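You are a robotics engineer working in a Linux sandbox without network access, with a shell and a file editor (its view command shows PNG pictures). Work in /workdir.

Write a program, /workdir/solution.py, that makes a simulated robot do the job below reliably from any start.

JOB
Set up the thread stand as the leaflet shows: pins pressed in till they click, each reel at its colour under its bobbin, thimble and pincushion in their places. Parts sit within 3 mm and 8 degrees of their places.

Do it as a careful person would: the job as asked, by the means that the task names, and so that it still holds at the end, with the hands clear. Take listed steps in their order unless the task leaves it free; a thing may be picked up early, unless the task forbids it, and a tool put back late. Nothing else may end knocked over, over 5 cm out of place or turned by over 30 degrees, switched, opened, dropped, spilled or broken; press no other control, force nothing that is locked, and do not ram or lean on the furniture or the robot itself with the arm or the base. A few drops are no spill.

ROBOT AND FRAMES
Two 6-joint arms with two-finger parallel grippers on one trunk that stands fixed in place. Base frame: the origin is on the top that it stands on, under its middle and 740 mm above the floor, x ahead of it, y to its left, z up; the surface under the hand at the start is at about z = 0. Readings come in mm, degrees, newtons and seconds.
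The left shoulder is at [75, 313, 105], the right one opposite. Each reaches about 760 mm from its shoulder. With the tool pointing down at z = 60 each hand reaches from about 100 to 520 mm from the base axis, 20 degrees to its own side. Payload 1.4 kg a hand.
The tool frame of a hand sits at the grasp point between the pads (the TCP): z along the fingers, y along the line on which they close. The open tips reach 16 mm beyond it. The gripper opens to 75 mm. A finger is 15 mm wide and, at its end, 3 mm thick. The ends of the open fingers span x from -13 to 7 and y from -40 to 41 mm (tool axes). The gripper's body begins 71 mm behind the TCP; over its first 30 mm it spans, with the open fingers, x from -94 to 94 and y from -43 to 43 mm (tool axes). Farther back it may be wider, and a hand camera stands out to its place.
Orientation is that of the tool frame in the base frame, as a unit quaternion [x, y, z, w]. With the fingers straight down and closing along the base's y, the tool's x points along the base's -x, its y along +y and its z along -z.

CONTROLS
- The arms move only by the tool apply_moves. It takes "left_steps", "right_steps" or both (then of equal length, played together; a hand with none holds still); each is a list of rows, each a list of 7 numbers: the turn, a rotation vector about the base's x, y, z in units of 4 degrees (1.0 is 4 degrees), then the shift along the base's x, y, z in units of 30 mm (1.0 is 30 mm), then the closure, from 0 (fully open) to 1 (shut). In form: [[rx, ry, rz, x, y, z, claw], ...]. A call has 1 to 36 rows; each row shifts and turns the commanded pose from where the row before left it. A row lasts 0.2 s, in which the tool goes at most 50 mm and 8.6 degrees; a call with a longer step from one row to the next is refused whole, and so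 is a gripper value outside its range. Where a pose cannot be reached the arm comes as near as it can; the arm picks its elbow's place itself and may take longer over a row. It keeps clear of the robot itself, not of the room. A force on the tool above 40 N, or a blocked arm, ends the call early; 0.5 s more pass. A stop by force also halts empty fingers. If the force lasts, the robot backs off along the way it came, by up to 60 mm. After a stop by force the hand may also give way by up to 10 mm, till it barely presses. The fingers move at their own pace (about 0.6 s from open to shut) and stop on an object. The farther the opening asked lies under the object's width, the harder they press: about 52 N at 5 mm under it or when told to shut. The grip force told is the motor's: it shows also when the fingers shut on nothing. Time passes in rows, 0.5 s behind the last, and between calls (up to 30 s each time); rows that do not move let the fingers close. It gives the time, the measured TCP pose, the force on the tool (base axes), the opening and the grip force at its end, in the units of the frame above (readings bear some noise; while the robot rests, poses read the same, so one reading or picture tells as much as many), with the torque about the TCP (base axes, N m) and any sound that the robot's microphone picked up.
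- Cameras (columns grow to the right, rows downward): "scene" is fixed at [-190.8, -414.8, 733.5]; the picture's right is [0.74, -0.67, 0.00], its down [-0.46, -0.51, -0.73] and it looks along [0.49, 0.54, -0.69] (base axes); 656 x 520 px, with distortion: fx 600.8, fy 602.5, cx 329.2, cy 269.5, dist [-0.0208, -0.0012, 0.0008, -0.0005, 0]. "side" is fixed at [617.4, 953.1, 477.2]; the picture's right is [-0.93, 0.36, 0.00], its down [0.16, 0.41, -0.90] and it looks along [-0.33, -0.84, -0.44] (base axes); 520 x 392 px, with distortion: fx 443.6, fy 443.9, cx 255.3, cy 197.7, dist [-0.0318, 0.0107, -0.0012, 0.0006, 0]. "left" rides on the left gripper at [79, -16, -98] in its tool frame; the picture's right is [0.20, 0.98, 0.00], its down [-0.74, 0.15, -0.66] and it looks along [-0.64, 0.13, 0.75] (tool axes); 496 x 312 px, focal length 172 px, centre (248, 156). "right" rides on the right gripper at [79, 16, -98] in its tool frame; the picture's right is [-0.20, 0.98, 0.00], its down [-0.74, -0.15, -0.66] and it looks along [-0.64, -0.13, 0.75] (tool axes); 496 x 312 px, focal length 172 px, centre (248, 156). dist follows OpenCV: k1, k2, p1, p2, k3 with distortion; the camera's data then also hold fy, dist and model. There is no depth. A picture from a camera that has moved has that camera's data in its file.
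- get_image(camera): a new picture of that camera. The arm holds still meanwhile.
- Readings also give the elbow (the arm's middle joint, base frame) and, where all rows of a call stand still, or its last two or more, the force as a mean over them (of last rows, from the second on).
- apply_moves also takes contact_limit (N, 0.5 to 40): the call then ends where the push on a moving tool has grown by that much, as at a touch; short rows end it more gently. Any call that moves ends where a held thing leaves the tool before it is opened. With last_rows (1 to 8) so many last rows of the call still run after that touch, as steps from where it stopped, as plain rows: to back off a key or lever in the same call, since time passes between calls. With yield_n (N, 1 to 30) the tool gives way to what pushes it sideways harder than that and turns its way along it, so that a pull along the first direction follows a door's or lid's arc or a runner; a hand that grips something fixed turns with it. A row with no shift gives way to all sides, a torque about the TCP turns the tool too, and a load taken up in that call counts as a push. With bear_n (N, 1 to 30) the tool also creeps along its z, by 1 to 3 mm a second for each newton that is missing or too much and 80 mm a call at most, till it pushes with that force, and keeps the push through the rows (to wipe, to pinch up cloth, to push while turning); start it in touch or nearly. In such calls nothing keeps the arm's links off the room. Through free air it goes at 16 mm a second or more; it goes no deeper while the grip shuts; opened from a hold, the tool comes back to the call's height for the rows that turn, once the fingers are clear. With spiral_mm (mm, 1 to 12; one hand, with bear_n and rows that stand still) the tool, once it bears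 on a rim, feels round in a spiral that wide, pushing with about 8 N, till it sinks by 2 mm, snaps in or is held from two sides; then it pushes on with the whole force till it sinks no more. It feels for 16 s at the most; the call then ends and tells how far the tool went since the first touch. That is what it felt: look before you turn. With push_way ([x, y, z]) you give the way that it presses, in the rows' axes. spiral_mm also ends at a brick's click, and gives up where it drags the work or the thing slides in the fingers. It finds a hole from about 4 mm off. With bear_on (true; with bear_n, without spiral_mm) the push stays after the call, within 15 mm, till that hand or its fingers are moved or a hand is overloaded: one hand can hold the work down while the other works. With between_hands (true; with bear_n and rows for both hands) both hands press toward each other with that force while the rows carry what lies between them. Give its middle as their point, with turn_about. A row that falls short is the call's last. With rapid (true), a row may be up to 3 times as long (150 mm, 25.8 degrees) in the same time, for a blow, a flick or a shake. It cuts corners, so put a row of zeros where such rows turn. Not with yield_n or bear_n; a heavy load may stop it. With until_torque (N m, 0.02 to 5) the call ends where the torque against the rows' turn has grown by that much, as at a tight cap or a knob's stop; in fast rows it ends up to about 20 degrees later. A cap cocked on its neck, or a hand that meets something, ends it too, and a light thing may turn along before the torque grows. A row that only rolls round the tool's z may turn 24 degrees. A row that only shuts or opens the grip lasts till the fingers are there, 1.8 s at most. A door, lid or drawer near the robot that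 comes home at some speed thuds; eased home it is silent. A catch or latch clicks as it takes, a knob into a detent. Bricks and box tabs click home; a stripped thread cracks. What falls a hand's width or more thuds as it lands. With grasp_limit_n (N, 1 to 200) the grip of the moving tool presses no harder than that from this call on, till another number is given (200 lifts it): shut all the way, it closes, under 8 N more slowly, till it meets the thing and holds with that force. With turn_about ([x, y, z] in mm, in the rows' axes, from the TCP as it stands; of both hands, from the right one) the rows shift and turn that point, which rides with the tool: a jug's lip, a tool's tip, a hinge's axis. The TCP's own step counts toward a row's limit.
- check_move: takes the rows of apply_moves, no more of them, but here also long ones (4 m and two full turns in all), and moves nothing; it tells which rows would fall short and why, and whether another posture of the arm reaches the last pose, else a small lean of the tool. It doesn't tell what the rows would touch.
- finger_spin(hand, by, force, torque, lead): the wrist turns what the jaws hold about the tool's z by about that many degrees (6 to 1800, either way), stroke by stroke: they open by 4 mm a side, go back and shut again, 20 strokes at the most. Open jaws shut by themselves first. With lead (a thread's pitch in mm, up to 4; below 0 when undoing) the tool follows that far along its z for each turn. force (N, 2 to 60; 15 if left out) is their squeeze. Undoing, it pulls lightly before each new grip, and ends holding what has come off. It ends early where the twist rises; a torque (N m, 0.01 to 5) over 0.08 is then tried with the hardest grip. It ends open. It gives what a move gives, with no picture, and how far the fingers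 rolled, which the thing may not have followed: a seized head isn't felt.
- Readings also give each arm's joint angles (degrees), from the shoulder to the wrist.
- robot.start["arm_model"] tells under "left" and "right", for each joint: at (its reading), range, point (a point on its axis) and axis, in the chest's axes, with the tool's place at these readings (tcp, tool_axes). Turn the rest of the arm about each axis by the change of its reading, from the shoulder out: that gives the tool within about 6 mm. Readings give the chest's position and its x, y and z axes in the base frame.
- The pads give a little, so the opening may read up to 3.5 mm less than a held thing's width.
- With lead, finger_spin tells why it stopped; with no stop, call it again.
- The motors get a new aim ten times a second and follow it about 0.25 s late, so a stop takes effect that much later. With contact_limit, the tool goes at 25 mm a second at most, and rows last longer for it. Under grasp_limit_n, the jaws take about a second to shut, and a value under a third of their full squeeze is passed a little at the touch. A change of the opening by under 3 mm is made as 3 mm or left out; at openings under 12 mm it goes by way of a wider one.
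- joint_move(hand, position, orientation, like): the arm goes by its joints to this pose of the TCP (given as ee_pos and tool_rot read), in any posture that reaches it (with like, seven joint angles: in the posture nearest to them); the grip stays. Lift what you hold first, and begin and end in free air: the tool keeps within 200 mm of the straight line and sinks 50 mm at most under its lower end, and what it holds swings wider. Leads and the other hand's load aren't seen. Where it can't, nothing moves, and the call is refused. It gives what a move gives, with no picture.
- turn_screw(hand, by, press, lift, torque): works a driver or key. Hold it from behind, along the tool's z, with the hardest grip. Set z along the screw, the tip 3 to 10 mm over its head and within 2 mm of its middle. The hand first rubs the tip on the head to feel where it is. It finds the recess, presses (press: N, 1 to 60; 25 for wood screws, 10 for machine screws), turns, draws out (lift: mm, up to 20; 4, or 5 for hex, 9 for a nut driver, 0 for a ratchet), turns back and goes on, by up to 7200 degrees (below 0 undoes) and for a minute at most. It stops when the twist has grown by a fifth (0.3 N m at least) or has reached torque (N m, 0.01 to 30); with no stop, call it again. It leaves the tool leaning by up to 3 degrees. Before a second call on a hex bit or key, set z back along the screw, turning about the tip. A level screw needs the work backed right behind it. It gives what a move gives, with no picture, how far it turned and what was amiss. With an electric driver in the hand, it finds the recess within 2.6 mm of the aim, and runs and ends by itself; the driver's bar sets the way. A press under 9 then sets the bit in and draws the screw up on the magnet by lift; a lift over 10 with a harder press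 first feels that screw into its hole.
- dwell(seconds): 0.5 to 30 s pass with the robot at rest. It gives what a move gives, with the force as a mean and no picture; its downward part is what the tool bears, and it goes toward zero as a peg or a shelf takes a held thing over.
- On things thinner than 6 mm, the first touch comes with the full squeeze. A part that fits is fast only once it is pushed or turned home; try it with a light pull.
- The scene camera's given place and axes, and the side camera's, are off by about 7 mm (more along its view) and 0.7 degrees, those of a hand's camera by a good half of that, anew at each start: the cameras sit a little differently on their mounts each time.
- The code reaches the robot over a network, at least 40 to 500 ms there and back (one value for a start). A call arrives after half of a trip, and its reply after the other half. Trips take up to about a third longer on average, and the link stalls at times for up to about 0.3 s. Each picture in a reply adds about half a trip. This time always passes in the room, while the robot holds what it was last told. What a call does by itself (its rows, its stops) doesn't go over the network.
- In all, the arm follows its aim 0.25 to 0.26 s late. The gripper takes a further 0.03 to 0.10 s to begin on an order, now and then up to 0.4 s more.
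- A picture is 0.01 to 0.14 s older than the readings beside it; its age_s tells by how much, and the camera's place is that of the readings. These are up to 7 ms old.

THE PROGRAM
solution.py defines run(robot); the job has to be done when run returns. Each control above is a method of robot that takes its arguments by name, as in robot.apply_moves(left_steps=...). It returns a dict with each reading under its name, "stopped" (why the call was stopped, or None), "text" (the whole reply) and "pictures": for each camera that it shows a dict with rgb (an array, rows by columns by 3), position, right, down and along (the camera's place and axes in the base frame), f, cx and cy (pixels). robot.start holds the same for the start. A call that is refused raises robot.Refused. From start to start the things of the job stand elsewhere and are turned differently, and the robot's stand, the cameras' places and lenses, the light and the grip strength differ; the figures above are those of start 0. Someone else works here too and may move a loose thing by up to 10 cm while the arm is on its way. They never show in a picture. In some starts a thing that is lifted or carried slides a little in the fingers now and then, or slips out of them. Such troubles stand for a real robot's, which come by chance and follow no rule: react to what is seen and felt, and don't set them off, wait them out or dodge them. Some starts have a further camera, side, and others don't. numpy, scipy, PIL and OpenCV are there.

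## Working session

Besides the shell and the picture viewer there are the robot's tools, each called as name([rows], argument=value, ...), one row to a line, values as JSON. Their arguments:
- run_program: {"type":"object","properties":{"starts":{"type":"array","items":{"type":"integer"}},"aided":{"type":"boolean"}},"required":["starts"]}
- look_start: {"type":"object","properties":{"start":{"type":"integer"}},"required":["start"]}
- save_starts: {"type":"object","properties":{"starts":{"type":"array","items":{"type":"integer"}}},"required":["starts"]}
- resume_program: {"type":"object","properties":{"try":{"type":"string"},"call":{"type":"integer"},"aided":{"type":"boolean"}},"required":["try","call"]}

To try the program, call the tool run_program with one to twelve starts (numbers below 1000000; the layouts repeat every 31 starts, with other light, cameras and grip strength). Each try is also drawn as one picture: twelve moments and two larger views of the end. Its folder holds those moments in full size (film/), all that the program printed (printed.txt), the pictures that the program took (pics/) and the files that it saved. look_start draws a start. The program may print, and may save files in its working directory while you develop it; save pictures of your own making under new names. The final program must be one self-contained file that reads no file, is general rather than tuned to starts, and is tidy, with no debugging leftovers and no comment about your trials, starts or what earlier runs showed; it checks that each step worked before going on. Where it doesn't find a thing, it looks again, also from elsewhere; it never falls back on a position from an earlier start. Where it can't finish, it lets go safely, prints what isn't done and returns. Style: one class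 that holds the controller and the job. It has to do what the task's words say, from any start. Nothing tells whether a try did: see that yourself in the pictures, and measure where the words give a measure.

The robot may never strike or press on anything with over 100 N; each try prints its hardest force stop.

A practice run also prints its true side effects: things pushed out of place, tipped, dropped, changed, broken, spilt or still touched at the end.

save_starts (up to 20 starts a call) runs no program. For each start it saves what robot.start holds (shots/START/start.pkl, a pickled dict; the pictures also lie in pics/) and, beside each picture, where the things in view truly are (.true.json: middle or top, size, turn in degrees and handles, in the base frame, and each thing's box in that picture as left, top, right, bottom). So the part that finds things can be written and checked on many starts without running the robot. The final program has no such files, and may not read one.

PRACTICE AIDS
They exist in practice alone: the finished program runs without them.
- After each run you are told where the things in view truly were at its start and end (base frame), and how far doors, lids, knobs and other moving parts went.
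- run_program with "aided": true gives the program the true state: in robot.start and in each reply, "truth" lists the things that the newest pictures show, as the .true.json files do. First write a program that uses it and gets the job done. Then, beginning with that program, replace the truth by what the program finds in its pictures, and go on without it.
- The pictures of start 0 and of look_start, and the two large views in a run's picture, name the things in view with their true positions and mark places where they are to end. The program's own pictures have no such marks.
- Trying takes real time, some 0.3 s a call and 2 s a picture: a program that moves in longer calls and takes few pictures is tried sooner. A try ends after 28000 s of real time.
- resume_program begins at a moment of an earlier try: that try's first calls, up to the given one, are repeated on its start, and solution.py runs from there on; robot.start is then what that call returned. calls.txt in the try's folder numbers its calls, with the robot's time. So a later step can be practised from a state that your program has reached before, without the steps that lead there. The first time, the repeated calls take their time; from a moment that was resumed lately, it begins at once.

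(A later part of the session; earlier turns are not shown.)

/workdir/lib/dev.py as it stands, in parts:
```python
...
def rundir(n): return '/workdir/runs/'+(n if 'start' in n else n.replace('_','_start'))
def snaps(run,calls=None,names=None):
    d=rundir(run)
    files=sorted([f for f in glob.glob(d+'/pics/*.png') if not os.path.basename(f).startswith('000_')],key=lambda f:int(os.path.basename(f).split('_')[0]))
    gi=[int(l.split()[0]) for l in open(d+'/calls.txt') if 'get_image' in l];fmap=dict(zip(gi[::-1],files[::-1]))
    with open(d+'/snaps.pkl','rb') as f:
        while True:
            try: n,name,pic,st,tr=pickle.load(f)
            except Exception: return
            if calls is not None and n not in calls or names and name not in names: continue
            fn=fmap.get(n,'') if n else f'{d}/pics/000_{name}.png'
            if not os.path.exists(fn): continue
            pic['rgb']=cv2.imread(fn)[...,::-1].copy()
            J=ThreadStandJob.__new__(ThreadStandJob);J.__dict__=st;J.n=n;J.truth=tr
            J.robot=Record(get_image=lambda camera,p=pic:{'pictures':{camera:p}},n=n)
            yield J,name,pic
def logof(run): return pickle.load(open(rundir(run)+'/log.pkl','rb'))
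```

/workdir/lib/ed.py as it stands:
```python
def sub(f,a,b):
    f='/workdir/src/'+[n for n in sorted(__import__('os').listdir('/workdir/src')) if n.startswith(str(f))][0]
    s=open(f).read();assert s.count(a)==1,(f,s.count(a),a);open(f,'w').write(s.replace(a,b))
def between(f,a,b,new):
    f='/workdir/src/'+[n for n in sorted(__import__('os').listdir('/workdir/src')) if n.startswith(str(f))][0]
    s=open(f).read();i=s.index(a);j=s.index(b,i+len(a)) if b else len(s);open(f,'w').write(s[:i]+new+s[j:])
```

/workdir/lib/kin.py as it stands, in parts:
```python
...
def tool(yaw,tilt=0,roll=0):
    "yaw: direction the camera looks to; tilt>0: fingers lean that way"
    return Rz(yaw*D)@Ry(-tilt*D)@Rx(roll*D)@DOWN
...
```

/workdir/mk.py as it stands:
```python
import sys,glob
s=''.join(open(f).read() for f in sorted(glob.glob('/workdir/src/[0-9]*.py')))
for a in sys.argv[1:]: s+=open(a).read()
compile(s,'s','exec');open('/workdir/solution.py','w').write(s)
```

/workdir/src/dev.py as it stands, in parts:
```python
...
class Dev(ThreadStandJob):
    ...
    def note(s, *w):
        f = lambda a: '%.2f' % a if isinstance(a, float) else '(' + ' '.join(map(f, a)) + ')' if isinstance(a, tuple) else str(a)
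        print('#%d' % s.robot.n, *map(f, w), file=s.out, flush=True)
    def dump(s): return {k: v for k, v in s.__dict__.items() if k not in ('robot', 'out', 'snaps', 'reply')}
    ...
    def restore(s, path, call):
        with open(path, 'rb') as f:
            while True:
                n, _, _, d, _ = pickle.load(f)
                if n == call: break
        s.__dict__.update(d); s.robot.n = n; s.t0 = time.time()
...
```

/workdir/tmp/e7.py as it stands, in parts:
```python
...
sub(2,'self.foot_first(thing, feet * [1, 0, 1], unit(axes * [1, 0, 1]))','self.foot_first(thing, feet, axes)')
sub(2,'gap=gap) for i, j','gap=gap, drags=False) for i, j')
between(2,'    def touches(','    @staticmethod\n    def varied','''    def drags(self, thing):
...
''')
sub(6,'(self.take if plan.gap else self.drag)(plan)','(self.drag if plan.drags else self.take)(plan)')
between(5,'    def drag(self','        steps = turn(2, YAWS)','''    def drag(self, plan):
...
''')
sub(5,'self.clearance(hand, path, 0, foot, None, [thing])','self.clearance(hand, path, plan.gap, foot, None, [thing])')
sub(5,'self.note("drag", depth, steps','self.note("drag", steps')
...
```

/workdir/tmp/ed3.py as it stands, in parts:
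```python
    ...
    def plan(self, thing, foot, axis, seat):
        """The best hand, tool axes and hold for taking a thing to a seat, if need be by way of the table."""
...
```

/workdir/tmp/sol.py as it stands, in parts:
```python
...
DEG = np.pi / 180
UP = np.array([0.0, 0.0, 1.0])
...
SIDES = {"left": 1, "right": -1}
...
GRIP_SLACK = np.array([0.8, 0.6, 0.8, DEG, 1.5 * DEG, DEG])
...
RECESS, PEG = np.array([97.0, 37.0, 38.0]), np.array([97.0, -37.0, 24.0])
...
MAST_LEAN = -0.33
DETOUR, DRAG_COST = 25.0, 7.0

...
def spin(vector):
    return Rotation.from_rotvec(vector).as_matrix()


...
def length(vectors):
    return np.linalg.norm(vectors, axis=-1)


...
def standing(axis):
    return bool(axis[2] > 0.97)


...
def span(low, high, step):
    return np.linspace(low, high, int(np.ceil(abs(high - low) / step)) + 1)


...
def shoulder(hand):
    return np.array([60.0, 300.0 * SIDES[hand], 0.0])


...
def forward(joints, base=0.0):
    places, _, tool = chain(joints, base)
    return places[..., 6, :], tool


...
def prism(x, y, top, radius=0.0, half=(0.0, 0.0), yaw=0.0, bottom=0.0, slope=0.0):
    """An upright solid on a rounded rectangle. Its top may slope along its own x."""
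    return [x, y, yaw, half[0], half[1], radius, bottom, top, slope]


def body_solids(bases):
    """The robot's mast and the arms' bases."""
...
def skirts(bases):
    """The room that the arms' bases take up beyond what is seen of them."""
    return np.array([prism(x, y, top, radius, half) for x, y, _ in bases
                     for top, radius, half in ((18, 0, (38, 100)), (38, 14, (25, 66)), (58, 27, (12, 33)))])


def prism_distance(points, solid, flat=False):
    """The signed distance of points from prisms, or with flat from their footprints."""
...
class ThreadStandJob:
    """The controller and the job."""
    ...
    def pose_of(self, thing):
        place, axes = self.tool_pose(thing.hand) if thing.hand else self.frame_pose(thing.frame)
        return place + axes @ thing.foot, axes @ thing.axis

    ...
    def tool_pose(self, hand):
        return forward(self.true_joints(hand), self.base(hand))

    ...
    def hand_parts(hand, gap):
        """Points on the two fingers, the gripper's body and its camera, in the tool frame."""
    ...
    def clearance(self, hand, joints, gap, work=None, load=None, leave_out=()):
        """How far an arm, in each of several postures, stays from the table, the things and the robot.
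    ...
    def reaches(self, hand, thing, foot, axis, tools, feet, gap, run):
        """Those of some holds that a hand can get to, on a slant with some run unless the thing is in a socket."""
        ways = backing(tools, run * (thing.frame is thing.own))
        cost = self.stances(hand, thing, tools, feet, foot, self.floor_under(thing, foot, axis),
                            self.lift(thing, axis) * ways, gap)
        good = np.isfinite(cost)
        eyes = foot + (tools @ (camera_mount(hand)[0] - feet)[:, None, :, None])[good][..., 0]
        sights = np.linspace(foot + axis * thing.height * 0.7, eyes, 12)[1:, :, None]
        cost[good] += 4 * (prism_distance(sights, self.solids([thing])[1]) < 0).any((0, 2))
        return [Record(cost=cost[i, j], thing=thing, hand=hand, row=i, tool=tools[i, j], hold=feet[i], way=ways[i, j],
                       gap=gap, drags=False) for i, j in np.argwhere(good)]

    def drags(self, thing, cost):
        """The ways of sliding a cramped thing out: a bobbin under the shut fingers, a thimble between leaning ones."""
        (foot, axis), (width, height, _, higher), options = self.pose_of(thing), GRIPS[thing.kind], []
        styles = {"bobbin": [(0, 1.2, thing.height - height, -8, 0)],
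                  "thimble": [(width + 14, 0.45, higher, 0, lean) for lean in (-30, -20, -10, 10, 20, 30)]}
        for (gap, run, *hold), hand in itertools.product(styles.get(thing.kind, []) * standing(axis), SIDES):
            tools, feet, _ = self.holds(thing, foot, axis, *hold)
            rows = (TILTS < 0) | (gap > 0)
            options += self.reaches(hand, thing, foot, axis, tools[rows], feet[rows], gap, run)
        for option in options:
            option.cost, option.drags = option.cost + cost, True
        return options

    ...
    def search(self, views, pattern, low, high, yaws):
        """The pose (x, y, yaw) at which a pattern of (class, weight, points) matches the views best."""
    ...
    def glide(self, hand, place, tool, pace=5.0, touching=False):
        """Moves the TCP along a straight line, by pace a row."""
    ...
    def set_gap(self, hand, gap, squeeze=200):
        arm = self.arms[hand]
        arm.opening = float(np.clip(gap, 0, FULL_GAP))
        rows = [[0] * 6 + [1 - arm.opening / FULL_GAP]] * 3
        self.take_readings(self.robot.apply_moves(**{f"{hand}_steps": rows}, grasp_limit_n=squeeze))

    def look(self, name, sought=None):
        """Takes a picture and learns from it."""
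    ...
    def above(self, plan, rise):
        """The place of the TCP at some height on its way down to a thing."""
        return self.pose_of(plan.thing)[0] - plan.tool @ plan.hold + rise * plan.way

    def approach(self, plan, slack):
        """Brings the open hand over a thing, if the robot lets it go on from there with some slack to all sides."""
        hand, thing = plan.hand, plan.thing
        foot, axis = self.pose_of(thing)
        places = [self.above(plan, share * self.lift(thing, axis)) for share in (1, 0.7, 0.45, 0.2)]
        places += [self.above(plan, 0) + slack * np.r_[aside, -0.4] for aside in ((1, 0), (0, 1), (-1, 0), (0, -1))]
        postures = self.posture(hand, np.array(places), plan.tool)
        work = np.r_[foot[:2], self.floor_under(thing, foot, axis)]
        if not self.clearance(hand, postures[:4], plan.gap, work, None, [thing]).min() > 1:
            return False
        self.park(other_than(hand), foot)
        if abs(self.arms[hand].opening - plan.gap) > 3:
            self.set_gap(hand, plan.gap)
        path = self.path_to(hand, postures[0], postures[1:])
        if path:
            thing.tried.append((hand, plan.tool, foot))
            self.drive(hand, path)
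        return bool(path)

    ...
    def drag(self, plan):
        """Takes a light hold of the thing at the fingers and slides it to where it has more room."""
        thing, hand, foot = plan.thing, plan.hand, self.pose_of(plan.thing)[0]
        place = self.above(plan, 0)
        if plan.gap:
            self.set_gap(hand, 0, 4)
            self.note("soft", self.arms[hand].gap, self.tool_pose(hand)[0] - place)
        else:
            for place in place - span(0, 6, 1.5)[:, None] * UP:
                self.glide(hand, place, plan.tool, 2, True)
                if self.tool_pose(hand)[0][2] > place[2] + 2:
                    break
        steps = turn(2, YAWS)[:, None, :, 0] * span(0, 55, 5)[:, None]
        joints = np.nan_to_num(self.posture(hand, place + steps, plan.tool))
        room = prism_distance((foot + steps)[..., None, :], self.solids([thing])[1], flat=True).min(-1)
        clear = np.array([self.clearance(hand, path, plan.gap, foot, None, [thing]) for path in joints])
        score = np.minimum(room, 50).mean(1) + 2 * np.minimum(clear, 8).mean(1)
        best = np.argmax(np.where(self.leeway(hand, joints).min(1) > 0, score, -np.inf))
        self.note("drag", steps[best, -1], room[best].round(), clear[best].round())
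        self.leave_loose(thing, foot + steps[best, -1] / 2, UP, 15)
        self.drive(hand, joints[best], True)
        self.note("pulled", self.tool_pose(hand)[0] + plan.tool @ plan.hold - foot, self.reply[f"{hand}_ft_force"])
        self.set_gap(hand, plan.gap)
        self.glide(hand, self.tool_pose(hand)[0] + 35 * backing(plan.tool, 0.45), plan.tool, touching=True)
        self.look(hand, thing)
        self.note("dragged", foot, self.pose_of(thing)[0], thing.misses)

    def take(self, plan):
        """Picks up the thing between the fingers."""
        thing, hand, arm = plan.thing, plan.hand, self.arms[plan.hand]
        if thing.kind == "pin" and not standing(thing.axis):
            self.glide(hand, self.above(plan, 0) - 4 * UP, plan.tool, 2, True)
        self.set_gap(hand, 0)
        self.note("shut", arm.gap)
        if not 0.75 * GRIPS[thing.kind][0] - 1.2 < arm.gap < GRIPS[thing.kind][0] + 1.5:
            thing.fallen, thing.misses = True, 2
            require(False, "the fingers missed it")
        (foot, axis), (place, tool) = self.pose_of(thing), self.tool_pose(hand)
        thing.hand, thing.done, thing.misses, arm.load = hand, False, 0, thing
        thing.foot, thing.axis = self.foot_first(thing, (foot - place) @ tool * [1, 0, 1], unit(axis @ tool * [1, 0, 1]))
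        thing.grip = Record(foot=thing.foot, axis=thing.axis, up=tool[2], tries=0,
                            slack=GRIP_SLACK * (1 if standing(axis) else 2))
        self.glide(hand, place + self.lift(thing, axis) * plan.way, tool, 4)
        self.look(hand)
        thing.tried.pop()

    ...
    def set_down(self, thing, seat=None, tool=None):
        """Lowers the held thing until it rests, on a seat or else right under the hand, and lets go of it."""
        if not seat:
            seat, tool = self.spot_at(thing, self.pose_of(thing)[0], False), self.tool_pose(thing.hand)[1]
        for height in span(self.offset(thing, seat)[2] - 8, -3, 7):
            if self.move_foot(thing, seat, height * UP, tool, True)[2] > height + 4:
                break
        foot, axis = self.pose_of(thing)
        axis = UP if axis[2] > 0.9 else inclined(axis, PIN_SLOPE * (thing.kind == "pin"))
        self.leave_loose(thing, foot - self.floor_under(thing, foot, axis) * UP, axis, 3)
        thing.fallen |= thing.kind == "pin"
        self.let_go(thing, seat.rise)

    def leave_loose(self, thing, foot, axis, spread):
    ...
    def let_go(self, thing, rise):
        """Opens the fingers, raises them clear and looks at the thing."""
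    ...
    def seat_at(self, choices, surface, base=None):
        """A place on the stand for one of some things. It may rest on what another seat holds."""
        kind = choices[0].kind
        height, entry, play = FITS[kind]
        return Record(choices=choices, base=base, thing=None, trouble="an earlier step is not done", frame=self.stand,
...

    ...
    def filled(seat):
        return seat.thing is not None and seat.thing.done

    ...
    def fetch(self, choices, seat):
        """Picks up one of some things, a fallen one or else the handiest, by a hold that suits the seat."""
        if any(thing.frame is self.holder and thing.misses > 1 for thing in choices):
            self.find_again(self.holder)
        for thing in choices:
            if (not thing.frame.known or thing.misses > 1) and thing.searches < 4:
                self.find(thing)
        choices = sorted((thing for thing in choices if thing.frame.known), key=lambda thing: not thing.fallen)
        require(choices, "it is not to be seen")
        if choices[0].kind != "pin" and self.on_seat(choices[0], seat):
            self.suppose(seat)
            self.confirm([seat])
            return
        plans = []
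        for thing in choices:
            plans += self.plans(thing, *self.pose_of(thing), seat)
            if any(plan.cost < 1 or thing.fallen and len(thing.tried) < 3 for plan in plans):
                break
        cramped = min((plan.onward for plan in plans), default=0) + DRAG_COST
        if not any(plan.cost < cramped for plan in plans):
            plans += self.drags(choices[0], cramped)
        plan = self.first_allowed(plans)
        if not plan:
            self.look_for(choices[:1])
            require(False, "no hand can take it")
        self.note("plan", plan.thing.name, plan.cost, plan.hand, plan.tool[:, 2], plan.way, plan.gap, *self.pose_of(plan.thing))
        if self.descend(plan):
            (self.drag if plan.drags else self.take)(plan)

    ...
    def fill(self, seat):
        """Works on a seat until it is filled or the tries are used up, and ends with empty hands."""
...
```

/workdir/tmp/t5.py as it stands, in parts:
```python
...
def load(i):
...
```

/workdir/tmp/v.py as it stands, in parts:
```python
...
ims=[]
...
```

```bash
cd /workdir && cat > tmp/q3.py <<'E'
import sys;sys.path[:0]=['/workdir/lib']
from dev import *
import re
out=[]
def step(P,row): return P[0]+30*np.array(row[3:6]),spin(4*DEG*np.array(row[:3]))@P[1]
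for run in ('036_118','036_180','036_149','026_87'):
    log,st=logof(run);S={}
    with open(rundir(run)+'/snaps.pkl','rb') as f:
        while True:
            try: n,name,pic,d,tr=pickle.load(f)
            except Exception: break
            S[n]={h:(forward(d['arms'][h].command,shoulder(h)),d['arms'][h].in_step) for h in SIDES}
    P={};gap={}
    for n,name,k,r in log:
        if n in S: P={h:S[n][h][0] for h in SIDES if S[n][h][1]}
        for h in SIDES:
            if h+'_finger_gap' in r: gap[h]=r[h+'_finger_gap']
            if name=='apply_moves' and h+'_steps' in k and h in P:
                for row in k[h+'_steps']: P[h]=step(P[h],row)
                if 'short' in r['text'] or r['stopped']: del P[h]
            if name=='joint_move' and k['hand']==h: P[h]=(np.array(k['position']),Rotation.from_quat(k['orientation']).as_matrix())
            if name=='check_move' and h+'_steps' in k and h in P:
                m=re.search(r'\(row (\d+): the arm would meet the (\w+).*?short by ([\d.]+) mm and ([\d.]+)',r['text'])
                if not m: continue
                Q=[P[h]]
                for row in k[h+'_steps']: Q.append(step(Q[-1],row))
                a,b=Q[int(m[1])-1],Q[int(m[1])];L=length(b[0]-a[0])
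                if L<3 or float(m[4])>1: continue
                out.append((h,gap[h],m[2],b[0]+(a[0]-b[0])*min(float(m[3])/L,1),b[1],a[0],float(m[3]),L))
pickle.dump(out,open('tmp/q3.pkl','wb'));print(len(out))
bases=[*map(shoulder,SIDES)];SO=np.r_[body_solids(bases),skirts(bases)]
seen=[]
for h,gap,what,p,R,a,sh,L in out:
    if any(length(p-q)<3 and np.abs(R-T).max()<.05 for q,T in seen) or p[2]>120: continue
    seen.append((p,R))
    parts=ThreadStandJob.hand_parts(h,gap);d=[prism_distance((p+q@R.T)[:,None],SO) for q in parts]
    k=np.argmin([x.min() for x in d]);i,j=np.unravel_index(d[k].argmin(),d[k].shape)
    if len(seen)%3==0: print(h[0],what[0],int(gap),'sh',sh,int(L),p.round(),R[:,2].round(1),[int(x.min()) for x in d],parts[k][i].round(),((p+R@parts[k][i])-bases[0]).round())
E
python tmp/q3.py | head -70
```

```text
936
r o 32 sh 3.0 12 [118. 250.  54.] [ 0.2  0.6 -0.8] [2, 24, 10, 67] [ 7. 22. -2.] [ 40. -37.  60.]
r o 32 sh 12.0 12 [120. 253.  48.] [-0.   0.4 -0.9] [1, 26, 10, 66] [ 7. 22. -2.] [ 40. -38.  56.]
r o 32 sh 12.0 12 [123. 253.  49.] [-0.1  0.5 -0.8] [2, 32, 15, 81] [ 7. 19. 16.] [ 41. -37.  39.]
r r 32 sh 13.0 12 [118. 242.  62.] [ 0.2  0.8 -0.5] [2, 34, 27, 65] [ 7. 21.  4.] [ 37. -49.  58.]
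r r 28 sh 7.0 7 [122. 261.  27.] [-0.4  0.6 -0.6] [-4, 18, 16, 95] [-31.  20.  -2.] [ 34. -36.  52.]
r r 32 sh 12.0 12 [123. 244.  60.] [-0.2  0.8 -0.6] [1, 28, 34, 99] [-13.  19.  16.] [ 38. -43.  57.]
r o 32 sh 4.0 12 [118. 251.  53.] [ 0.   0.4 -0.9] [1, 23, 9, 65] [ 7. 21.  4.] [ 41. -35.  55.]
r o 32 sh 3.0 27 [112. 241.  78.] [ 0.2  0.5 -0.8] [10, 25, 13, 76] [ 7. 16. 16.] [ 43. -40.  67.]
r r 32 sh 4.0 12 [122. 254.  43.] [ 0.2  0.7 -0.7] [0, 28, 17, 55] [  7.  25. -14.] [ 36. -45.  57.]
r o 32 sh 12.0 15 [114. 243.  73.] [ 0.1  0.4 -0.9] [5, 21, 12, 74] [ 7. 16. 16.] [ 41. -40.  62.]
r o 32 sh 12.0 12 [120. 252.  50.] [ 0.2  0.5 -0.8] [2, 24, 9, 65] [ 7. 22. -2.] [ 42. -36.  56.]
r o 32 sh 10.0 12 [120. 253.  47.] [-0.   0.5 -0.9] [0, 28, 12, 69] [ 7. 22. -2.] [ 39. -39.  54.]
r o 32 sh 13.0 12 [119. 252.  50.] [ 0.   0.5 -0.9] [0, 25, 10, 67] [ 7. 22. -2.] [ 39. -38.  57.]
r o 32 sh 16.0 12 [118. 252.  50.] [ 0.1  0.5 -0.8] [0, 24, 10, 68] [ 7. 22. -2.] [ 38. -38.  57.]
r o 32 sh 14.0 15 [113. 242.  75.] [ 0.1  0.5 -0.9] [6, 24, 17, 79] [ 7. 16. 16.] [ 40. -42.  64.]
r o 32 sh 13.0 12 [116. 247.  61.] [ 0.1  0.4 -0.9] [2, 20, 8, 65] [ 7. 20. 10.] [ 42. -35.  58.]
r r 32 sh 14.0 15 [123. 235.  68.] [-0.2  0.8 -0.6] [8, 34, 45, 110] [-13.  19.  16.] [ 38. -53.  65.]
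r r 32 sh 5.0 20 [126. 240.  60.] [-0.3  0.7 -0.6] [6, 29, 40, 110] [-13.  19.  16.] [ 40. -51.  56.]
r o 32 sh 7.0 13 [117. 250.  56.] [ 0.   0.4 -0.9] [1, 22, 9, 66] [ 7. 21.  4.] [ 40. -36.  58.]
r r 32 sh 8.0 10 [123. 257.  37.] [ 0.1  0.6 -0.7] [0, 29, 14, 57] [  7.  28. -20.] [ 35. -44.  57.]
r r 32 sh 17.0 12 [117. 243.  62.] [ 0.1  0.8 -0.5] [1, 33, 31, 67] [ 7. 19. 16.] [ 39. -42.  51.]
r r 32 sh 13.0 10 [123. 255.  39.] [ 0.2  0.7 -0.7] [0, 28, 16, 51] [  7.  25. -14.] [ 37. -43.  53.]
r o 32 sh 3.0 12 [117. 251.  53.] [ 0.   0.5 -0.8] [-1, 25, 13, 74] [ 7. 21.  4.] [ 37. -39.  54.]
r o 32 sh 12.0 12 [115. 247.  62.] [ 0.1  0.5 -0.8] [0, 22, 13, 74] [ 7. 20. 10.] [ 37. -38.  58.]
r o 32 sh 7.0 12 [116. 249.  57.] [ 0.1  0.6 -0.8] [0, 25, 15, 79] [ 7. 20. 10.] [ 38. -38.  53.]
r r 32 sh 12.0 13 [118. 252.  50.] [ 0.1  0.7 -0.8] [-1, 27, 16, 77] [ 7. 22. -2.] [ 36. -43.  55.]
l r 34 sh 9.0 12 [130.  93.  29.] [ 0.3 -0.5 -0.8] [85, 77, 75, 23] [ 107.  -10. -109.] [-24. -89.  60.]
r o 32 sh 10.0 12 [120. 249.  59.] [-0.1  0.5 -0.8] [0, 29, 16, 84] [ 7. 19. 16.] [ 38. -41.  49.]
r r 32 sh 9.0 20 [125. 243.  64.] [-0.4  0.7 -0.6] [5, 27, 45, 115] [-13.  19.  16.] [ 38. -52.  60.]
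r o 32 sh 4.0 27 [112. 241.  79.] [ 0.2  0.5 -0.8] [11, 27, 18, 81] [ 7. 16. 16.] [ 40. -41.  69.]
r o 32 sh 4.0 15 [114. 245.  66.] [ 0.1  0.6 -0.8] [-1, 24, 18, 83] [ 7. 19. 16.] [ 36. -38.  57.]
r r 32 sh 6.0 19 [120. 232.  74.] [-0.1  0.8 -0.6] [10, 31, 49, 111] [-13.  19.  16.] [ 35. -56.  67.]
r r 32 sh 8.0 19 [127. 243.  63.] [-0.4  0.6 -0.6] [7, 25, 46, 122] [-13.  19.  16.] [ 39. -55.  59.]
r o 32 sh 16.0 15 [113. 241.  77.] [ 0.1  0.7 -0.7] [9, 29, 30, 82] [ 7. 16. 16.] [ 36. -45.  67.]
r o 32 sh 16.0 15 [112. 240.  78.] [ 0.2  0.8 -0.6] [10, 30, 35, 73] [ 7. 16. 16.] [ 38. -44.  68.]
r o 32 sh 10.0 12 [117. 249.  60.] [-0.   0.5 -0.8] [-1, 26, 15, 80] [ 7. 19. 16.] [ 37. -38.  50.]
r o 32 sh 10.0 15 [115. 243.  72.] [ 0.   0.6 -0.8] [3, 27, 24, 87] [ 7. 16. 16.] [ 38. -44.  61.]
r o 32 sh 6.0 13 [112. 243.  67.] [ 0.2  0.7 -0.7] [0, 23, 21, 85] [ 7. 16. 16.] [ 38. -41.  57.]
r o 32 sh 14.0 12 [113. 248.  63.] [ 0.2  0.6 -0.8] [1, 21, 10, 70] [ 7. 20. 10.] [ 39. -34.  59.]
r r 32 sh 9.0 15 [120. 242.  71.] [-0.2  0.8 -0.6] [5, 30, 42, 102] [-6. 19. 16.] [ 38. -49.  62.]
r o 32 sh 11.0 15 [109. 242.  72.] [ 0.2  0.5 -0.8] [3, 20, 14, 76] [ 7. 16. 16.] [ 37. -40.  61.]
r r 32 sh 5.0 12 [118. 255.  45.] [ 0.2  0.7 -0.7] [-3, 25, 14, 55] [ 7. 23. -8.] [ 35. -40.  54.]
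r o 32 sh 3.0 26 [113. 240.  79.] [ 0.2  0.7 -0.7] [11, 31, 28, 88] [ 7. 16. 16.] [ 39. -43.  69.]
r o 32 sh 9.0 13 [111. 239.  69.] [ 0.2  0.8 -0.6] [1, 25, 32, 69] [ 7. 16. 16.] [ 37. -44.  60.]
r r 32 sh 11.0 10 [118. 257.  41.] [ 0.2  0.7 -0.7] [-3, 24, 13, 51] [ 7. 23. -8.] [ 35. -38.  50.]
r r 32 sh 4.0 22 [122. 233.  72.] [-0.2  0.8 -0.6] [10, 31, 52, 115] [-13.  19.  16.] [ 36. -58.  65.]
r o 32 sh 15.0 15 [111. 241.  77.] [ 0.1  0.6 -0.8] [8, 26, 25, 89] [ 7. 16. 16.] [ 36. -44.  67.]
r r 32 sh 9.0 12 [124. 252.  51.] [ 0.3  0.8 -0.5] [3, 32, 30, 42] [ 7. 23. -8.] [ 40. -46.  58.]
r r 32 sh 11.0 10 [133. 262.  31.] [ 0.1  0.7 -0.7] [4, 41, 21, 47] [  7.  33. -32.] [ 39. -49.  60.]
r o 32 sh 11.0 12 [126. 254.  49.] [-0.1  0.5 -0.8] [6, 36, 18, 82] [ 7. 19. 16.] [ 45. -36.  39.]
r r 28 sh 4.0 11 [123. 262.  31.] [-0.5  0.6 -0.6] [-3, 15, 19, 104] [-25.  19.   4.] [ 35. -38.  47.]
r o 31 sh 4.0 25 [118. 245.  74.] [ 0.3  0.6 -0.8] [13, 28, 15, 75] [ 7. 19. 16.] [ 49. -32.  67.]
r r 31 sh 15.0 13 [131. 252.  39.] [-0.3  0.7 -0.6] [3, 19, 28, 108] [-31.  22.  -2.] [ 38. -49.  59.]
r r 31 sh 11.0 12 [121. 250.  57.] [ 0.2  0.8 -0.5] [2, 35, 24, 56] [ 7. 22. -2.] [ 39. -47.  57.]
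r o 31 sh 5.0 12 [134. 254.  43.] [-0.2  0.4 -0.9] [10, 0, 7, 98] [-31. -22.  -2.] [ 40. -37.  58.]
r o 31 sh 4.0 13 [121. 255.  49.] [ 0.1  0.6 -0.8] [2, 26, 14, 72] [ 7. 22. -2.] [ 41. -35.  57.]
r o 31 sh 5.0 12 [125. 260.  36.] [-0.1  0.5 -0.9] [5, 30, 15, 71] [  7.  25. -14.] [ 44. -37.  56.]
r o 31 sh 11.0 12 [124. 259.  59.] [-0.1  0.5 -0.9] [4, 30, 17, 77] [ 7. 20. 10.] [ 44. -30.  57.]
r o 31 sh 12.0 21 [116. 241.  81.] [ 0.2  0.8 -0.5] [13, 36, 39, 68] [ 7. 19. 16.] [ 40. -41.  71.]
r o 31 sh 12.0 12 [128. 252.  72.] [-0.   0.5 -0.9] [21, 10, 12, 95] [-31. -22.  -2.] [ 31. -41.  80.]
r o 31 sh 5.0 8 [114. 240.  86.] [ 0.3  0.6 -0.8] [16, 30, 23, 83] [ 7. 19. 16.] [ 44. -37.  79.]
r o 31 sh 9.0 12 [125. 257.  53.] [-0.2  0.5 -0.9] [3, 31, 19, 78] [ 7. 19. 16.] [ 43. -32.  44.]
r o 31 sh 15.0 16 [112. 240.  85.] [ 0.3  0.8 -0.5] [13, 31, 41, 65] [ 7. 19. 16.] [ 40. -38.  80.]
r o 31 sh 6.0 24 [121. 230.  93.] [ 0.4  0.6 -0.7] [29, 45, 33, 85] [  7.  33. -32.] [ 28. -64. 125.]
r o 31 sh 7.0 12 [132. 252.  63.] [-0.2  0.4 -0.9] [18, 9, 9, 98] [-61. -48. -62.] [ 12. -49. 142.]
r o 31 sh 9.0 9 [109. 236.  91.] [ 0.4  0.6 -0.8] [16, 29, 25, 80] [ 7. 20. 10.] [ 39. -42.  89.]
r r 31 sh 5.0 12 [123. 249.  65.] [-0.1  0.8 -0.5] [0, 19, 37, 99] [-13.  19.  16.] [ 38. -40.  58.]
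r o 31 sh 27.0 24 [131. 217.  99.] [ 0.5  0.7 -0.5] [44, 66, 50, 78] [ 7. 19. 16.] [ 63. -61.  90.]
r o 30 sh 15.0 12 [122. 253.  57.] [ 0.4  0.6 -0.7] [9, 25, 9, 53] [  2.  48. -62.] [ 17. -48. 121.]
```

```bash
cd /workdir && PYTHONPATH=lib python - <<'E'
from ed import *
sub(0,'''    return np.array([prism(x, y, top, radius, half) for x, y, _ in bases
                     for top, radius, half in ((18, 0, (38, 100)), (38, 14, (25, 66)), (58, 27, (12, 33)))])''',
'''    steps = (18, 0, (38, 100)), (38, 14, (25, 66)), (67, 27, (12, 35)), (90, 55, (0, 0))
    return np.array([prism(x, y, *step) for x, y, _ in bases for step in steps])''')
sub(2,'''                  "thimble": [(width + 14, 0.45, higher, 0, lean) for lean in (-30, -20, -10, 10, 20, 30)]}''',
'''                  "thimble": [(width + spare, 0.45, higher + more, aside, lean) for lean in span(-30, 30, 10)
                              for spare, more, aside in ((14, 0, 0), (7, 2, 0), (7, 2, 8))]}''')
sub(2,'''        for option in options:
            option.cost, option.drags = option.cost + cost, True''','''        for option in options:
            option.cost, option.drags = option.cost + cost + 2 * (0 < option.gap < width + 10), True''')
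E
cat > tmp/x_l25.py <<'E'
def main(s):
    s.restore('/workdir/runs/036_start118/snaps.pkl',754);t=s.thimble;s.look('right')
    seat=s.seat_at([t],PEG);s.fill(seat);print(seat.trouble,s.filled(seat))
Dev.main=main
E
python mk.py src/dev.py tmp/x_l25.py
```

```text
(no output)
```

resume_program(try="036_start118", call=754, aided=true)

```text
start 118: the program ran to its end; ended at 1733 s after 180 calls; force stops 0; side effects: none; picture: runs/038_start118/film.png
truly, at the start (base frame, mm): thread stand middle [312.0, 190.0, 24.0], turned 150.0 degrees; red cotton reel middle [349.0, 470.0, 21.0], turned -118.0 degrees; red wound bobbin middle [129.0, -157.0, 6.0], turned -20.0 degrees; yellow cotton reel middle [297.0, 485.0, 21.0], turned -99.0 degrees; yellow wound bobbin middle [273.0, -236.0, 6.0], turned -85.0 degrees; green cotton reel middle [444.0, 522.0, 21.0], turned 96.0 degrees; green wound bobbin middle [127.0, 63.0, 6.0], turned -71.0 degrees; blue cotton reel middle [195.0, 361.0, 21.0], turned -172.0 degrees; blue wound bobbin middle [266.0, -29.0, 6.0], turned 37.0 degrees; purple cotton reel middle [403.0, 412.0, 21.0], turned -131.0 degrees; purple wound bobbin middle [202.0, -29.0, 6.0], turned -160.0 degrees; pink cotton reel middle [274.0, 609.0, 21.0], turned -6.0 degrees; pink wound bobbin middle [286.0, 19.0, 6.0], turned -134.0 degrees; steel thimble middle [127.0, 255.0, 11.0], turned -95.0 degrees; red pincushion middle [234.0, 480.0, 19.0], turned -56.0 degrees; brass reel pin middle [384.0, -54.0, 48.0], turned -77.0 degrees
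truly, at the end (base frame, mm): thread stand middle [312.0, 190.0, 24.0], turned 150.0 degrees; red cotton reel middle [420.0, 167.0, 47.0], turned -129.0 degrees; red wound bobbin middle [419.0, 167.0, 74.0], turned 72.0 degrees; yellow cotton reel middle [364.0, 199.0, 47.0], turned -115.0 degrees; yellow wound bobbin middle [364.0, 199.0, 74.0], turned -71.0 degrees; green cotton reel middle [308.0, 232.0, 47.0], turned 88.0 degrees; green wound bobbin middle [307.0, 232.0, 74.0], turned -14.0 degrees; blue cotton reel middle [382.0, 101.0, 71.0], turned 97.0 degrees; blue wound bobbin middle [383.0, 102.0, 98.0], turned 67.0 degrees; purple cotton reel middle [328.0, 135.0, 71.0], turned 176.0 degrees; purple wound bobbin middle [326.0, 135.0, 98.0], turned -130.0 degrees; pink cotton reel middle [271.0, 168.0, 71.0], turned 125.0 degrees; pink wound bobbin middle [270.0, 168.0, 98.0], turned -119.0 degrees; steel thimble middle [356.0, 376.0, 8.0], turned -23.0 degrees; red pincushion middle [234.0, 480.0, 19.0], turned -56.0 degrees; leaflet middle [611.0, 166.0, 133.0], turned -86.0 degrees
the fingers missed it False
```

```bash
cd /workdir && cut -c1-170 runs/038_start118/notes.txt | grep -v " load " | sed 's/the arm would meet//; s/degrees.*//' | head -70
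```

```text
#759 barred right 31 (row 30:  the robot's body; short by 11.0 mm and 0.0 
#760 barred right 29 (row 25:  the other arm; short by 5.0 mm and 0.0 
#761 barred right 30 (row 28:  the robot's body; short by 4.0 mm and 0.0 
#762 barred right 29 (row 25:  the robot's body; short by 14.0 mm and 0.0 
#763 barred right 27 (row 22:  the robot's body; short by 11.0 mm and 0.0 
#764 barred right 31 (row 27:  the other arm; short by 6.0 mm and 0.0 
#765 barred right 30 (row 28:  the robot's body; short by 4.0 mm and 0.0 
#766 barred right 28 (row 24:  the other arm; short by 7.0 mm and 1.0 
#767 barred right 31 (row 27:  the robot's body; short by 11.0 mm and 0.0 
#768 barred right 28 (row 24:  the robot's body; short by 6.0 mm and 0.0 
#770 barred left 34 (row 24:  the robot's body; short by 3.0 mm and 2.0 
#771 barred left 27 (row 18:  the robot's body; short by 7.0 mm and 4.0 
#772 barred left 27 (row 20:  the robot's body; short by 23.0 mm and 4.0 
#774 barred right 31 (row 25:  the robot's body; short by 10.0 mm and 0.0 
#776 barred right 31 (row 30:  the robot's body; short by 7.0 mm and 0.0 
#777 barred right 29 (row 25:  the other arm; short by 5.0 mm and 0.0 
#778 barred right 30 (row 28:  the robot's body; short by 3.0 mm and 0.0 
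#779 barred right 29 (row 25:  the robot's body; short by 14.0 mm and 0.0 
#780 barred right 27 (row 22:  the robot's body; short by 11.0 mm and 0.0 
#781 barred right 31 (row 27:  the other arm; short by 6.0 mm and 0.0 
#784 plan the thimble 41.00 right [ 0.22  0.62 -0.75] [-0.15 -0.43  1.  ] 25 [127.54 252.86   0.  ] [0. 0. 1.]
#789 take 23.00 0 [0.09 0.12 0.54]
#791 take 0 0 [  1.49   4.11 -14.04]
#793 take 0 0 [  1.48   4.1  -12.31]
#795 take 0 0 [  1.66   3.72 -12.7 ]
#795 TROUBLE the fingers do not get to it None snap
#796 MORE the left arm fell short
#800 barred right 32 (row 31:  the robot's body; short by 7.0 mm and 0.0 
#801 barred right 24 (row 19:  the other arm; short by 3.0 mm and 0.0 
#802 barred right 26 (row 21:  the robot's body; short by 3.0 mm and 0.0 
#803 barred right 26 (row 22:  the other arm; short by 13.0 mm and 0.0 
#804 barred right 23 (row 19:  the robot's body; short by 9.0 mm and 0.0 
#809 barred left 27 (row 20:  the robot's body; short by 26.0 mm and 5.0 
#810 barred right 31 (row 30:  the robot's body; short by 9.0 mm and 1.0 
#811 barred left 32 (row 25:  the robot's body; short by 6.0 mm and 4.0 
#812 barred right 28 (row 26:  the other arm; short by 4.0 mm and 0.0 
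#815 plan the thimble 45.64 right [ 0.05  0.66 -0.75] [-0.03 -0.45  1.  ] 25 [127.48 252.94   0.  ] [0. 0. 1.]
#823 take 23.00 0 [-0.44  0.47  0.65]
#826 take 0 0 [-0.31  0.14  0.09]
#827 soft 16.50 [0.13 4.98 5.29]
#827 drag [38.89 38.89  0.  ] [10. 13. 17. 20. 24. 27. 31. 34. 37. 40. 43. 44.] [ 5.  4.  4.  2.  1.  1.  0. -0. -1. -2. -2. -3.]
#828 pulled [35.14 42.4   5.11] [-2.1, -2.9, -1.1]
#831 dragged [127.41 252.95   0.  ] [146.85 272.39   0.  ] 1
#835 plan the thimble 12.09 right [ 0.01  0.52 -0.85] [-0.01 -0.45  1.  ] 25 [146.85 272.39   0.  ] [0. 0. 1.]
#836 TROUBLE it is not where it was seen None snap
#849 plan the thimble 3.65 left [-0.3  -0.3  -0.91] [0.42 0.42 1.  ] 32 [152.73 303.47   0.  ] [0. 0. 1.]
#852 take 23.00 0 [-0.23  0.18 -0.73]
#855 take 0 0 [ 0.63  0.04 -0.52]
#856 shut 17.10
#858 stance 0.19 [-0.83 -0.35  0.44] [-0.41 -0.16 -0.9 ]
#863 hover [0. 0. 0.] [-0.48 -0.09 18.78] [-0.03  0.17 57.3 ] 10
#864 dab [-0.08 -0.36 13.53] [2.6, 1.0, 5.0]
#867 hover [0.  0.4 0. ] [ 0.55  0.16 18.28] [ 0.14 -0.34 57.29] 10
#868 dab [ 0.27  0.19 13.45] [1.4, 0.3, 4.6]
#871 hover [-1.2  1.2  0. ] [-0.32  0.83 17.61] [ 0.23  0.17 57.3 ] 10
#872 dab [-1.09  1.01 13.2 ] [0.5, 0.5, 6.3]
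#875 hover [ 2.4 -0.8  0. ] [ 2.72 -1.4  17.61] [ 0.99  0.18 57.29] 10
#876 dab [ 2.37 -1.23 13.8 ] [2.6, -0.1, 5.3]
#879 hover [-2.  -2.4  0. ] [-0.89 -2.34 16.87] [-2.2  -0.23 57.25] 11
#880 dab [-2.85 -2.94 12.62] [0.5, 0.2, 5.0]
#884 hover [2.  2.8 0. ] [ 1.77  3.09 19.07] [ 0.74 -0.86 57.28] 9
#885 dab [ 1.01  2.85 12.84] [0.8, 0.2, 4.5]
#888 hover [ 0.4 -3.6  0. ] [ 0.21 -2.81 17.54] [-0.04 -0.23 57.3 ] 12
#889 dab [ 0.53 -3.94 12.64] [1.4, 0.2, 5.0]
#893 hover [-3.6  1.2  0. ] [-3.34 -0.23 18.04] [ 0.92  1.1  57.28] 10
#896 hover [-3.6  1.2  0. ] [-3.45  0.78 17.55] [-1.09 -0.49 57.28] 10
#897 dab [-4.76  0.93 12.54] [-0.2, -0.1, 5.1]
#900 hover [4.  1.6 0. ] [ 4.17  1.66 17.47] [-1.07 -0.53 57.28] 10
#901 dab [ 3.56  1.19 12.47] [0.6, 0.5, 5.6]
#904 hover [-2.  4.  0.] [-2.27  3.58 18.67] [ 1.58  0.85 57.27] 9
```

```bash
cd /workdir && cut -c1-170 runs/038_start118/notes.txt | grep -v " load " | sed 's/the arm would meet//; s/degrees.*//' | tail -n +71; python tmp/v.py 038_118 826,831,836,855,858,863,867,904 120,40,380,240 1.8
```

```text
#905 dab [-2.67  3.92 13.49] [3.1, -0.3, 5.4]
#906 TROUBLE it does not go in None snap
#907 stance 0.53 [-0.23 -0.87  0.44] [-0.11 -0.43 -0.9 ]
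#907 stance 0.14 [-0.55 -0.71  0.44] [-0.27 -0.35 -0.9 ]
#920 placed the thimble True 0
#923 plan the thimble 0.30 left [ 0.26  0.03 -0.97] [0. 0. 1.] 34 [352.88 368.42   0.  ] [0. 0. 1.]
#928 take 23.00 0 [-0.82  2.24 -0.84]
#931 take 0 1 [-0.8   0.45  0.82]
#932 shut 24.10
#932 TROUBLE the fingers missed it None snap
#934 real 290.92 cpu 132.34 MB 160Traceback (most recent call last):
  File "/workdir/tmp/v.py", line 8, in <module>
    H,W=max(i.shape[0] for i in ims),max(i.shape[1] for i in ims);n=max(1,min(len(ims),int(1950//W)))
        ~~~^^^^^^^^^^^^^^^^^^^^^^^^^
ValueError: max() iterable argument is empty
```

```bash
cd /workdir && head -3 runs/038_start118/calls.txt; tail -2 runs/038_start118/calls.txt; ls runs/038_start118/pics | grep png | tr '\n' ' '; grep -c get_image runs/038_start118/calls.txt; python - <<'E'
import sys;sys.path[:0]=['/workdir/lib']
from dev import *
with open('/workdir/runs/038_start118/snaps.pkl','rb') as f:
    while True:
        try: print(pickle.load(f)[0],end=' ')
        except Exception as e: print(repr(e));break
E
```

```text
1 0.9 s joint_move
2 1.1 s get_image
3 3.6 s apply_moves
932 1730.8 s apply_moves
933 1733.0 s apply_moves
814_left.png 815_right.png 845_right.png 850_right.png 852_right.png 854_right.png 856_right.png 878_right.png 885_right.png 888_right.png 893_right.png 898_right.png 906_left.png 909_left.png 913_left.png 915_left.png 918_left.png 921_left.png 924_left.png 926_left.png 930_left.png 934_left.png 938_left.png 942_left.png 947_left.png 951_left.png 956_left.png 959_left.png 964_left.png 968_left.png 974_left.png 984_left.png 988_left.png 992_left.png 995_left.png 245
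755 785 789 791 793 795 816 823 826 831 836 843 846 850 852 855 858 861 863 867 871 875 879 884 888 893 896 900 904 910 920 924 928 931 EOFError('Ran out of input')
```

```bash
cd /workdir && python - <<'E'
s=open('lib/dev.py').read()
s=s.replace("""fmap=dict(zip(gi[::-1],files[::-1]))
""","""fmap=dict(zip(gi[::-1],files[::-1]))
    if len(files)<len(gi):
        gi=[n for n,nm,_,_ in logof(run)[0] if nm=='get_image'];fmap=dict(zip(gi[::-1],files[::-1]))
""")
open('lib/dev.py','w').write(s)
E
python tmp/v.py 038_118 826,831,836,855,858,863,867,904 120,40,380,240 1.8
```

```text
(no output)
```

View /workdir/tmp/a.png

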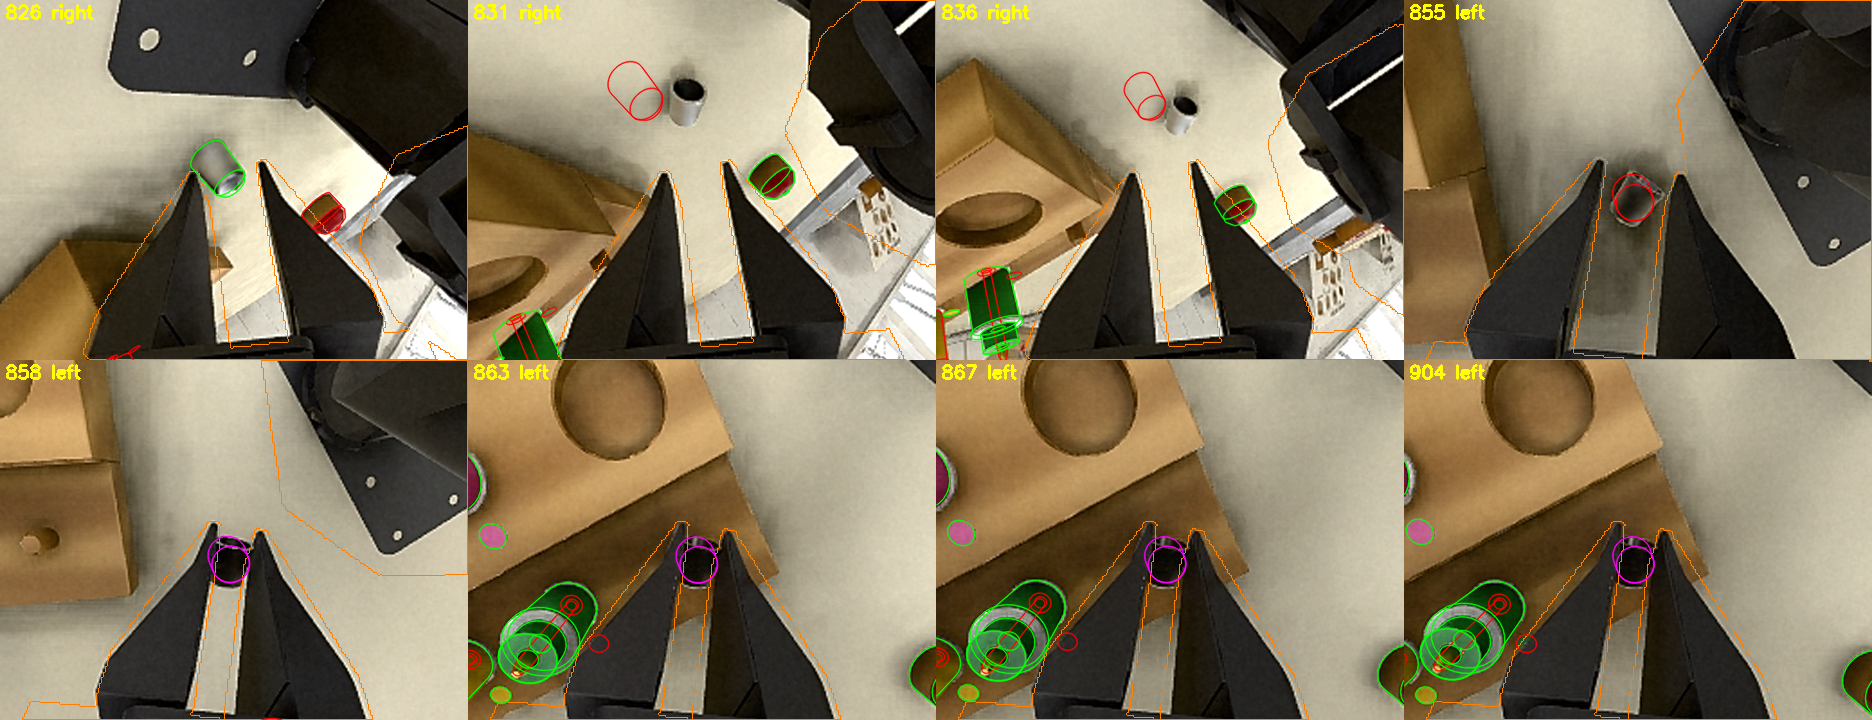

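```bash
cd /workdir && PYTHONPATH=lib python - <<'E'
from ed import *
sub(2,'''    def drags(self, thing, cost):
        """The ways of sliding a cramped thing out: a bobbin under the shut fingers, a thimble between leaning ones."""''',
'''    def extractions(self, thing, cost):
        """The ways of getting a cramped thing out: a bobbin under the shut fingers, a thimble between leaning ones."""''')
sub(2,'''            option.cost, option.drags = option.cost + cost + 2 * (0 < option.gap < width + 10), True''',
'''            option.cost += cost + 2 * (0 < option.gap < width + 10)''')
sub(2,'''                       gap=gap, drags=False) for''','''                       gap=gap) for''')
sub(6,'self.drags(choices[0], cramped)','self.extractions(choices[0], cramped)')
sub(6,'(self.drag if plan.drags else self.take)(plan)','(self.take if plan.gap else self.drag)(plan)')
sub(0,'DETOUR, DRAG_COST','DETOUR, CRAMPED')
sub(6,'+ DRAG_COST','+ CRAMPED')
sub(5,'''        """Takes a light hold of the thing at the fingers and slides it to where it has more room."""
        thing, hand, foot = plan.thing, plan.hand, self.pose_of(plan.thing)[0]
        place = self.above(plan, 0)
        if plan.gap:
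            self.set_gap(hand, 0, 4)
            self.note("soft", self.arms[hand].gap, self.tool_pose(hand)[0] - place)
        else:
            for place in place - span(0, 6, 1.5)[:, None] * UP:
                self.glide(hand, place, plan.tool, 2, True)
                if self.tool_pose(hand)[0][2] > place[2] + 2:
                    break
''','''        """Rests the shut fingers on the thing under them and slides it to where it has more room."""
        thing, hand, foot = plan.thing, plan.hand, self.pose_of(plan.thing)[0]
        for place in self.above(plan, 0) - span(0, 6, 1.5)[:, None] * UP:
            self.glide(hand, place, plan.tool, 2, True)
            if self.tool_pose(hand)[0][2] > place[2] + 2:
                break
''')
sub(5,'''        self.set_gap(hand, plan.gap)
        self.glide(hand, self.tool_pose(hand)[0] + 35''','''        self.glide(hand, self.tool_pose(hand)[0] + 35''')
sub(5,'self.clearance(hand, path, plan.gap, foot, None, [thing])','self.clearance(hand, path, 0, foot, None, [thing])')
sub(5,'''        self.set_gap(hand, 0)
        self.note("shut", arm.gap)''','''        if abs(plan.tool[2, 1]) > 0.1:
            self.set_gap(hand, 0, 4)
        self.set_gap(hand, 0)
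        self.note("shut", arm.gap)''')
sub(5,'''                            slack=GRIP_SLACK * (1 if standing(axis) else 2))''','''                            slack=GRIP_SLACK * (1 if standing(axis) and abs(tool[2, 1]) < 0.1 else 2))''')
sub(5,'''        thing.fallen |= thing.kind == "pin"
        self.let_go(thing, seat.rise)
''','''        thing.fallen |= thing.kind == "pin" or thing.grip.tries > 0
        self.let_go(thing, seat.rise)
        thing.misses += 2 * (thing.grip.tries > 0)
''')
E
grep -n "grip.up\|up=tool" src/*.py; grep " load " runs/038_start118/notes.txt | cut -c1-90 | head -5; python mk.py src/dev.py tmp/x_l25.py
```

```text
src/5_job.py:210:        thing.grip = Record(foot=thing.foot, axis=thing.axis, up=tool[2], tries=0,
src/5_job.py:224:        up = thing.axis if seat.upright else thing.grip.up
src/5_job.py:375:        height = 0 if upright else -self.floor_under(thing, np.zeros(3), uprighting(thing.grip.up) @ thing.axis)
#858 load [-0.66 -0.55 -0.55  0.46 -0.85  0.37] 0.5988792
#861 load [-0.97 -0.54 -0.36  0.27 -1.08  0.14] 0.49041554
#863 load [-0.93 -0.52 -0.46  0.34 -1.09  0.35] 0.68724906
#867 load [-0.77 -0.38 -0.36 -0.06 -0.99  0.13] 0.660662
#871 load [-0.8  -0.28 -0.5  -0.05 -0.72  0.09] 0.64812034
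```

```bash
cd /workdir && PYTHONPATH=lib python - <<'E'
from ed import *
sub(5,'''        thing.fallen |= thing.kind == "pin" or thing.grip.tries > 0
        self.let_go(thing, seat.rise)
        thing.misses += 2 * (thing.grip.tries > 0)
''','''        thing.fallen |= thing.kind == "pin"
        self.let_go(thing, seat.rise)
        if thing.grip.tries and thing.kind != "pin":
            thing.fallen, thing.misses = True, 2
''')
sub(5,'''        """Lowers the held thing until it rests, on a seat or else right under the hand, and lets go of it."""''',
'''        """Lowers the held thing until it rests, on a seat or else right under the hand, and lets go of it.

        One that did not go onto the stand may not have been held as was thought, so it has to be found anew.
        """''')
E
python mk.py src/dev.py tmp/x_l25.py
```

```text
(no output)
```

resume_program(try="036_start118", call=754, aided=true)

```text
start 118: the program ran to its end; ended at 1549 s after 87 calls; force stops 0; side effects: none; picture: runs/039_start118/film.png
truly, at the start (base frame, mm): thread stand middle [312.0, 190.0, 24.0], turned 150.0 degrees; red cotton reel middle [349.0, 470.0, 21.0], turned -118.0 degrees; red wound bobbin middle [129.0, -157.0, 6.0], turned -20.0 degrees; yellow cotton reel middle [297.0, 485.0, 21.0], turned -99.0 degrees; yellow wound bobbin middle [273.0, -236.0, 6.0], turned -85.0 degrees; green cotton reel middle [444.0, 522.0, 21.0], turned 96.0 degrees; green wound bobbin middle [127.0, 63.0, 6.0], turned -71.0 degrees; blue cotton reel middle [195.0, 361.0, 21.0], turned -172.0 degrees; blue wound bobbin middle [266.0, -29.0, 6.0], turned 37.0 degrees; purple cotton reel middle [403.0, 412.0, 21.0], turned -131.0 degrees; purple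 wound bobbin middle [202.0, -29.0, 6.0], turned -160.0 degrees; pink cotton reel middle [274.0, 609.0, 21.0], turned -6.0 degrees; pink wound bobbin middle [286.0, 19.0, 6.0], turned -134.0 degrees; steel thimble middle [127.0, 255.0, 11.0], turned -95.0 degrees; red pincushion middle [234.0, 480.0, 19.0], turned -56.0 degrees; brass reel pin middle [384.0, -54.0, 48.0], turned -77.0 degrees
truly, at the end (base frame, mm): thread stand middle [312.0, 190.0, 24.0], turned 150.0 degrees; red cotton reel middle [420.0, 167.0, 47.0], turned -129.0 degrees; red wound bobbin middle [419.0, 167.0, 74.0], turned 72.0 degrees; yellow cotton reel middle [364.0, 199.0, 47.0], turned -115.0 degrees; yellow wound bobbin middle [364.0, 199.0, 74.0], turned -71.0 degrees; green cotton reel middle [308.0, 232.0, 47.0], turned 88.0 degrees; green wound bobbin middle [307.0, 232.0, 74.0], turned -14.0 degrees; blue cotton reel middle [382.0, 101.0, 71.0], turned 97.0 degrees; blue wound bobbin middle [383.0, 102.0, 98.0], turned 67.0 degrees; purple cotton reel middle [328.0, 135.0, 71.0], turned 176.0 degrees; purple wound bobbin middle [327.0, 135.0, 98.0], turned -130.0 degrees; pink cotton reel middle [271.0, 168.0, 71.0], turned 125.0 degrees; pink wound bobbin middle [270.0, 168.0, 98.0], turned -119.0 degrees; steel thimble middle [248.0, 272.0, 35.0], turned 39.0 degrees; red pincushion middle [234.0, 480.0, 19.0], turned -56.0 degrees; brass reel pin middle [420.0, 166.0, 50.0], turned -45.0 degrees
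it did not get to its seat True
```

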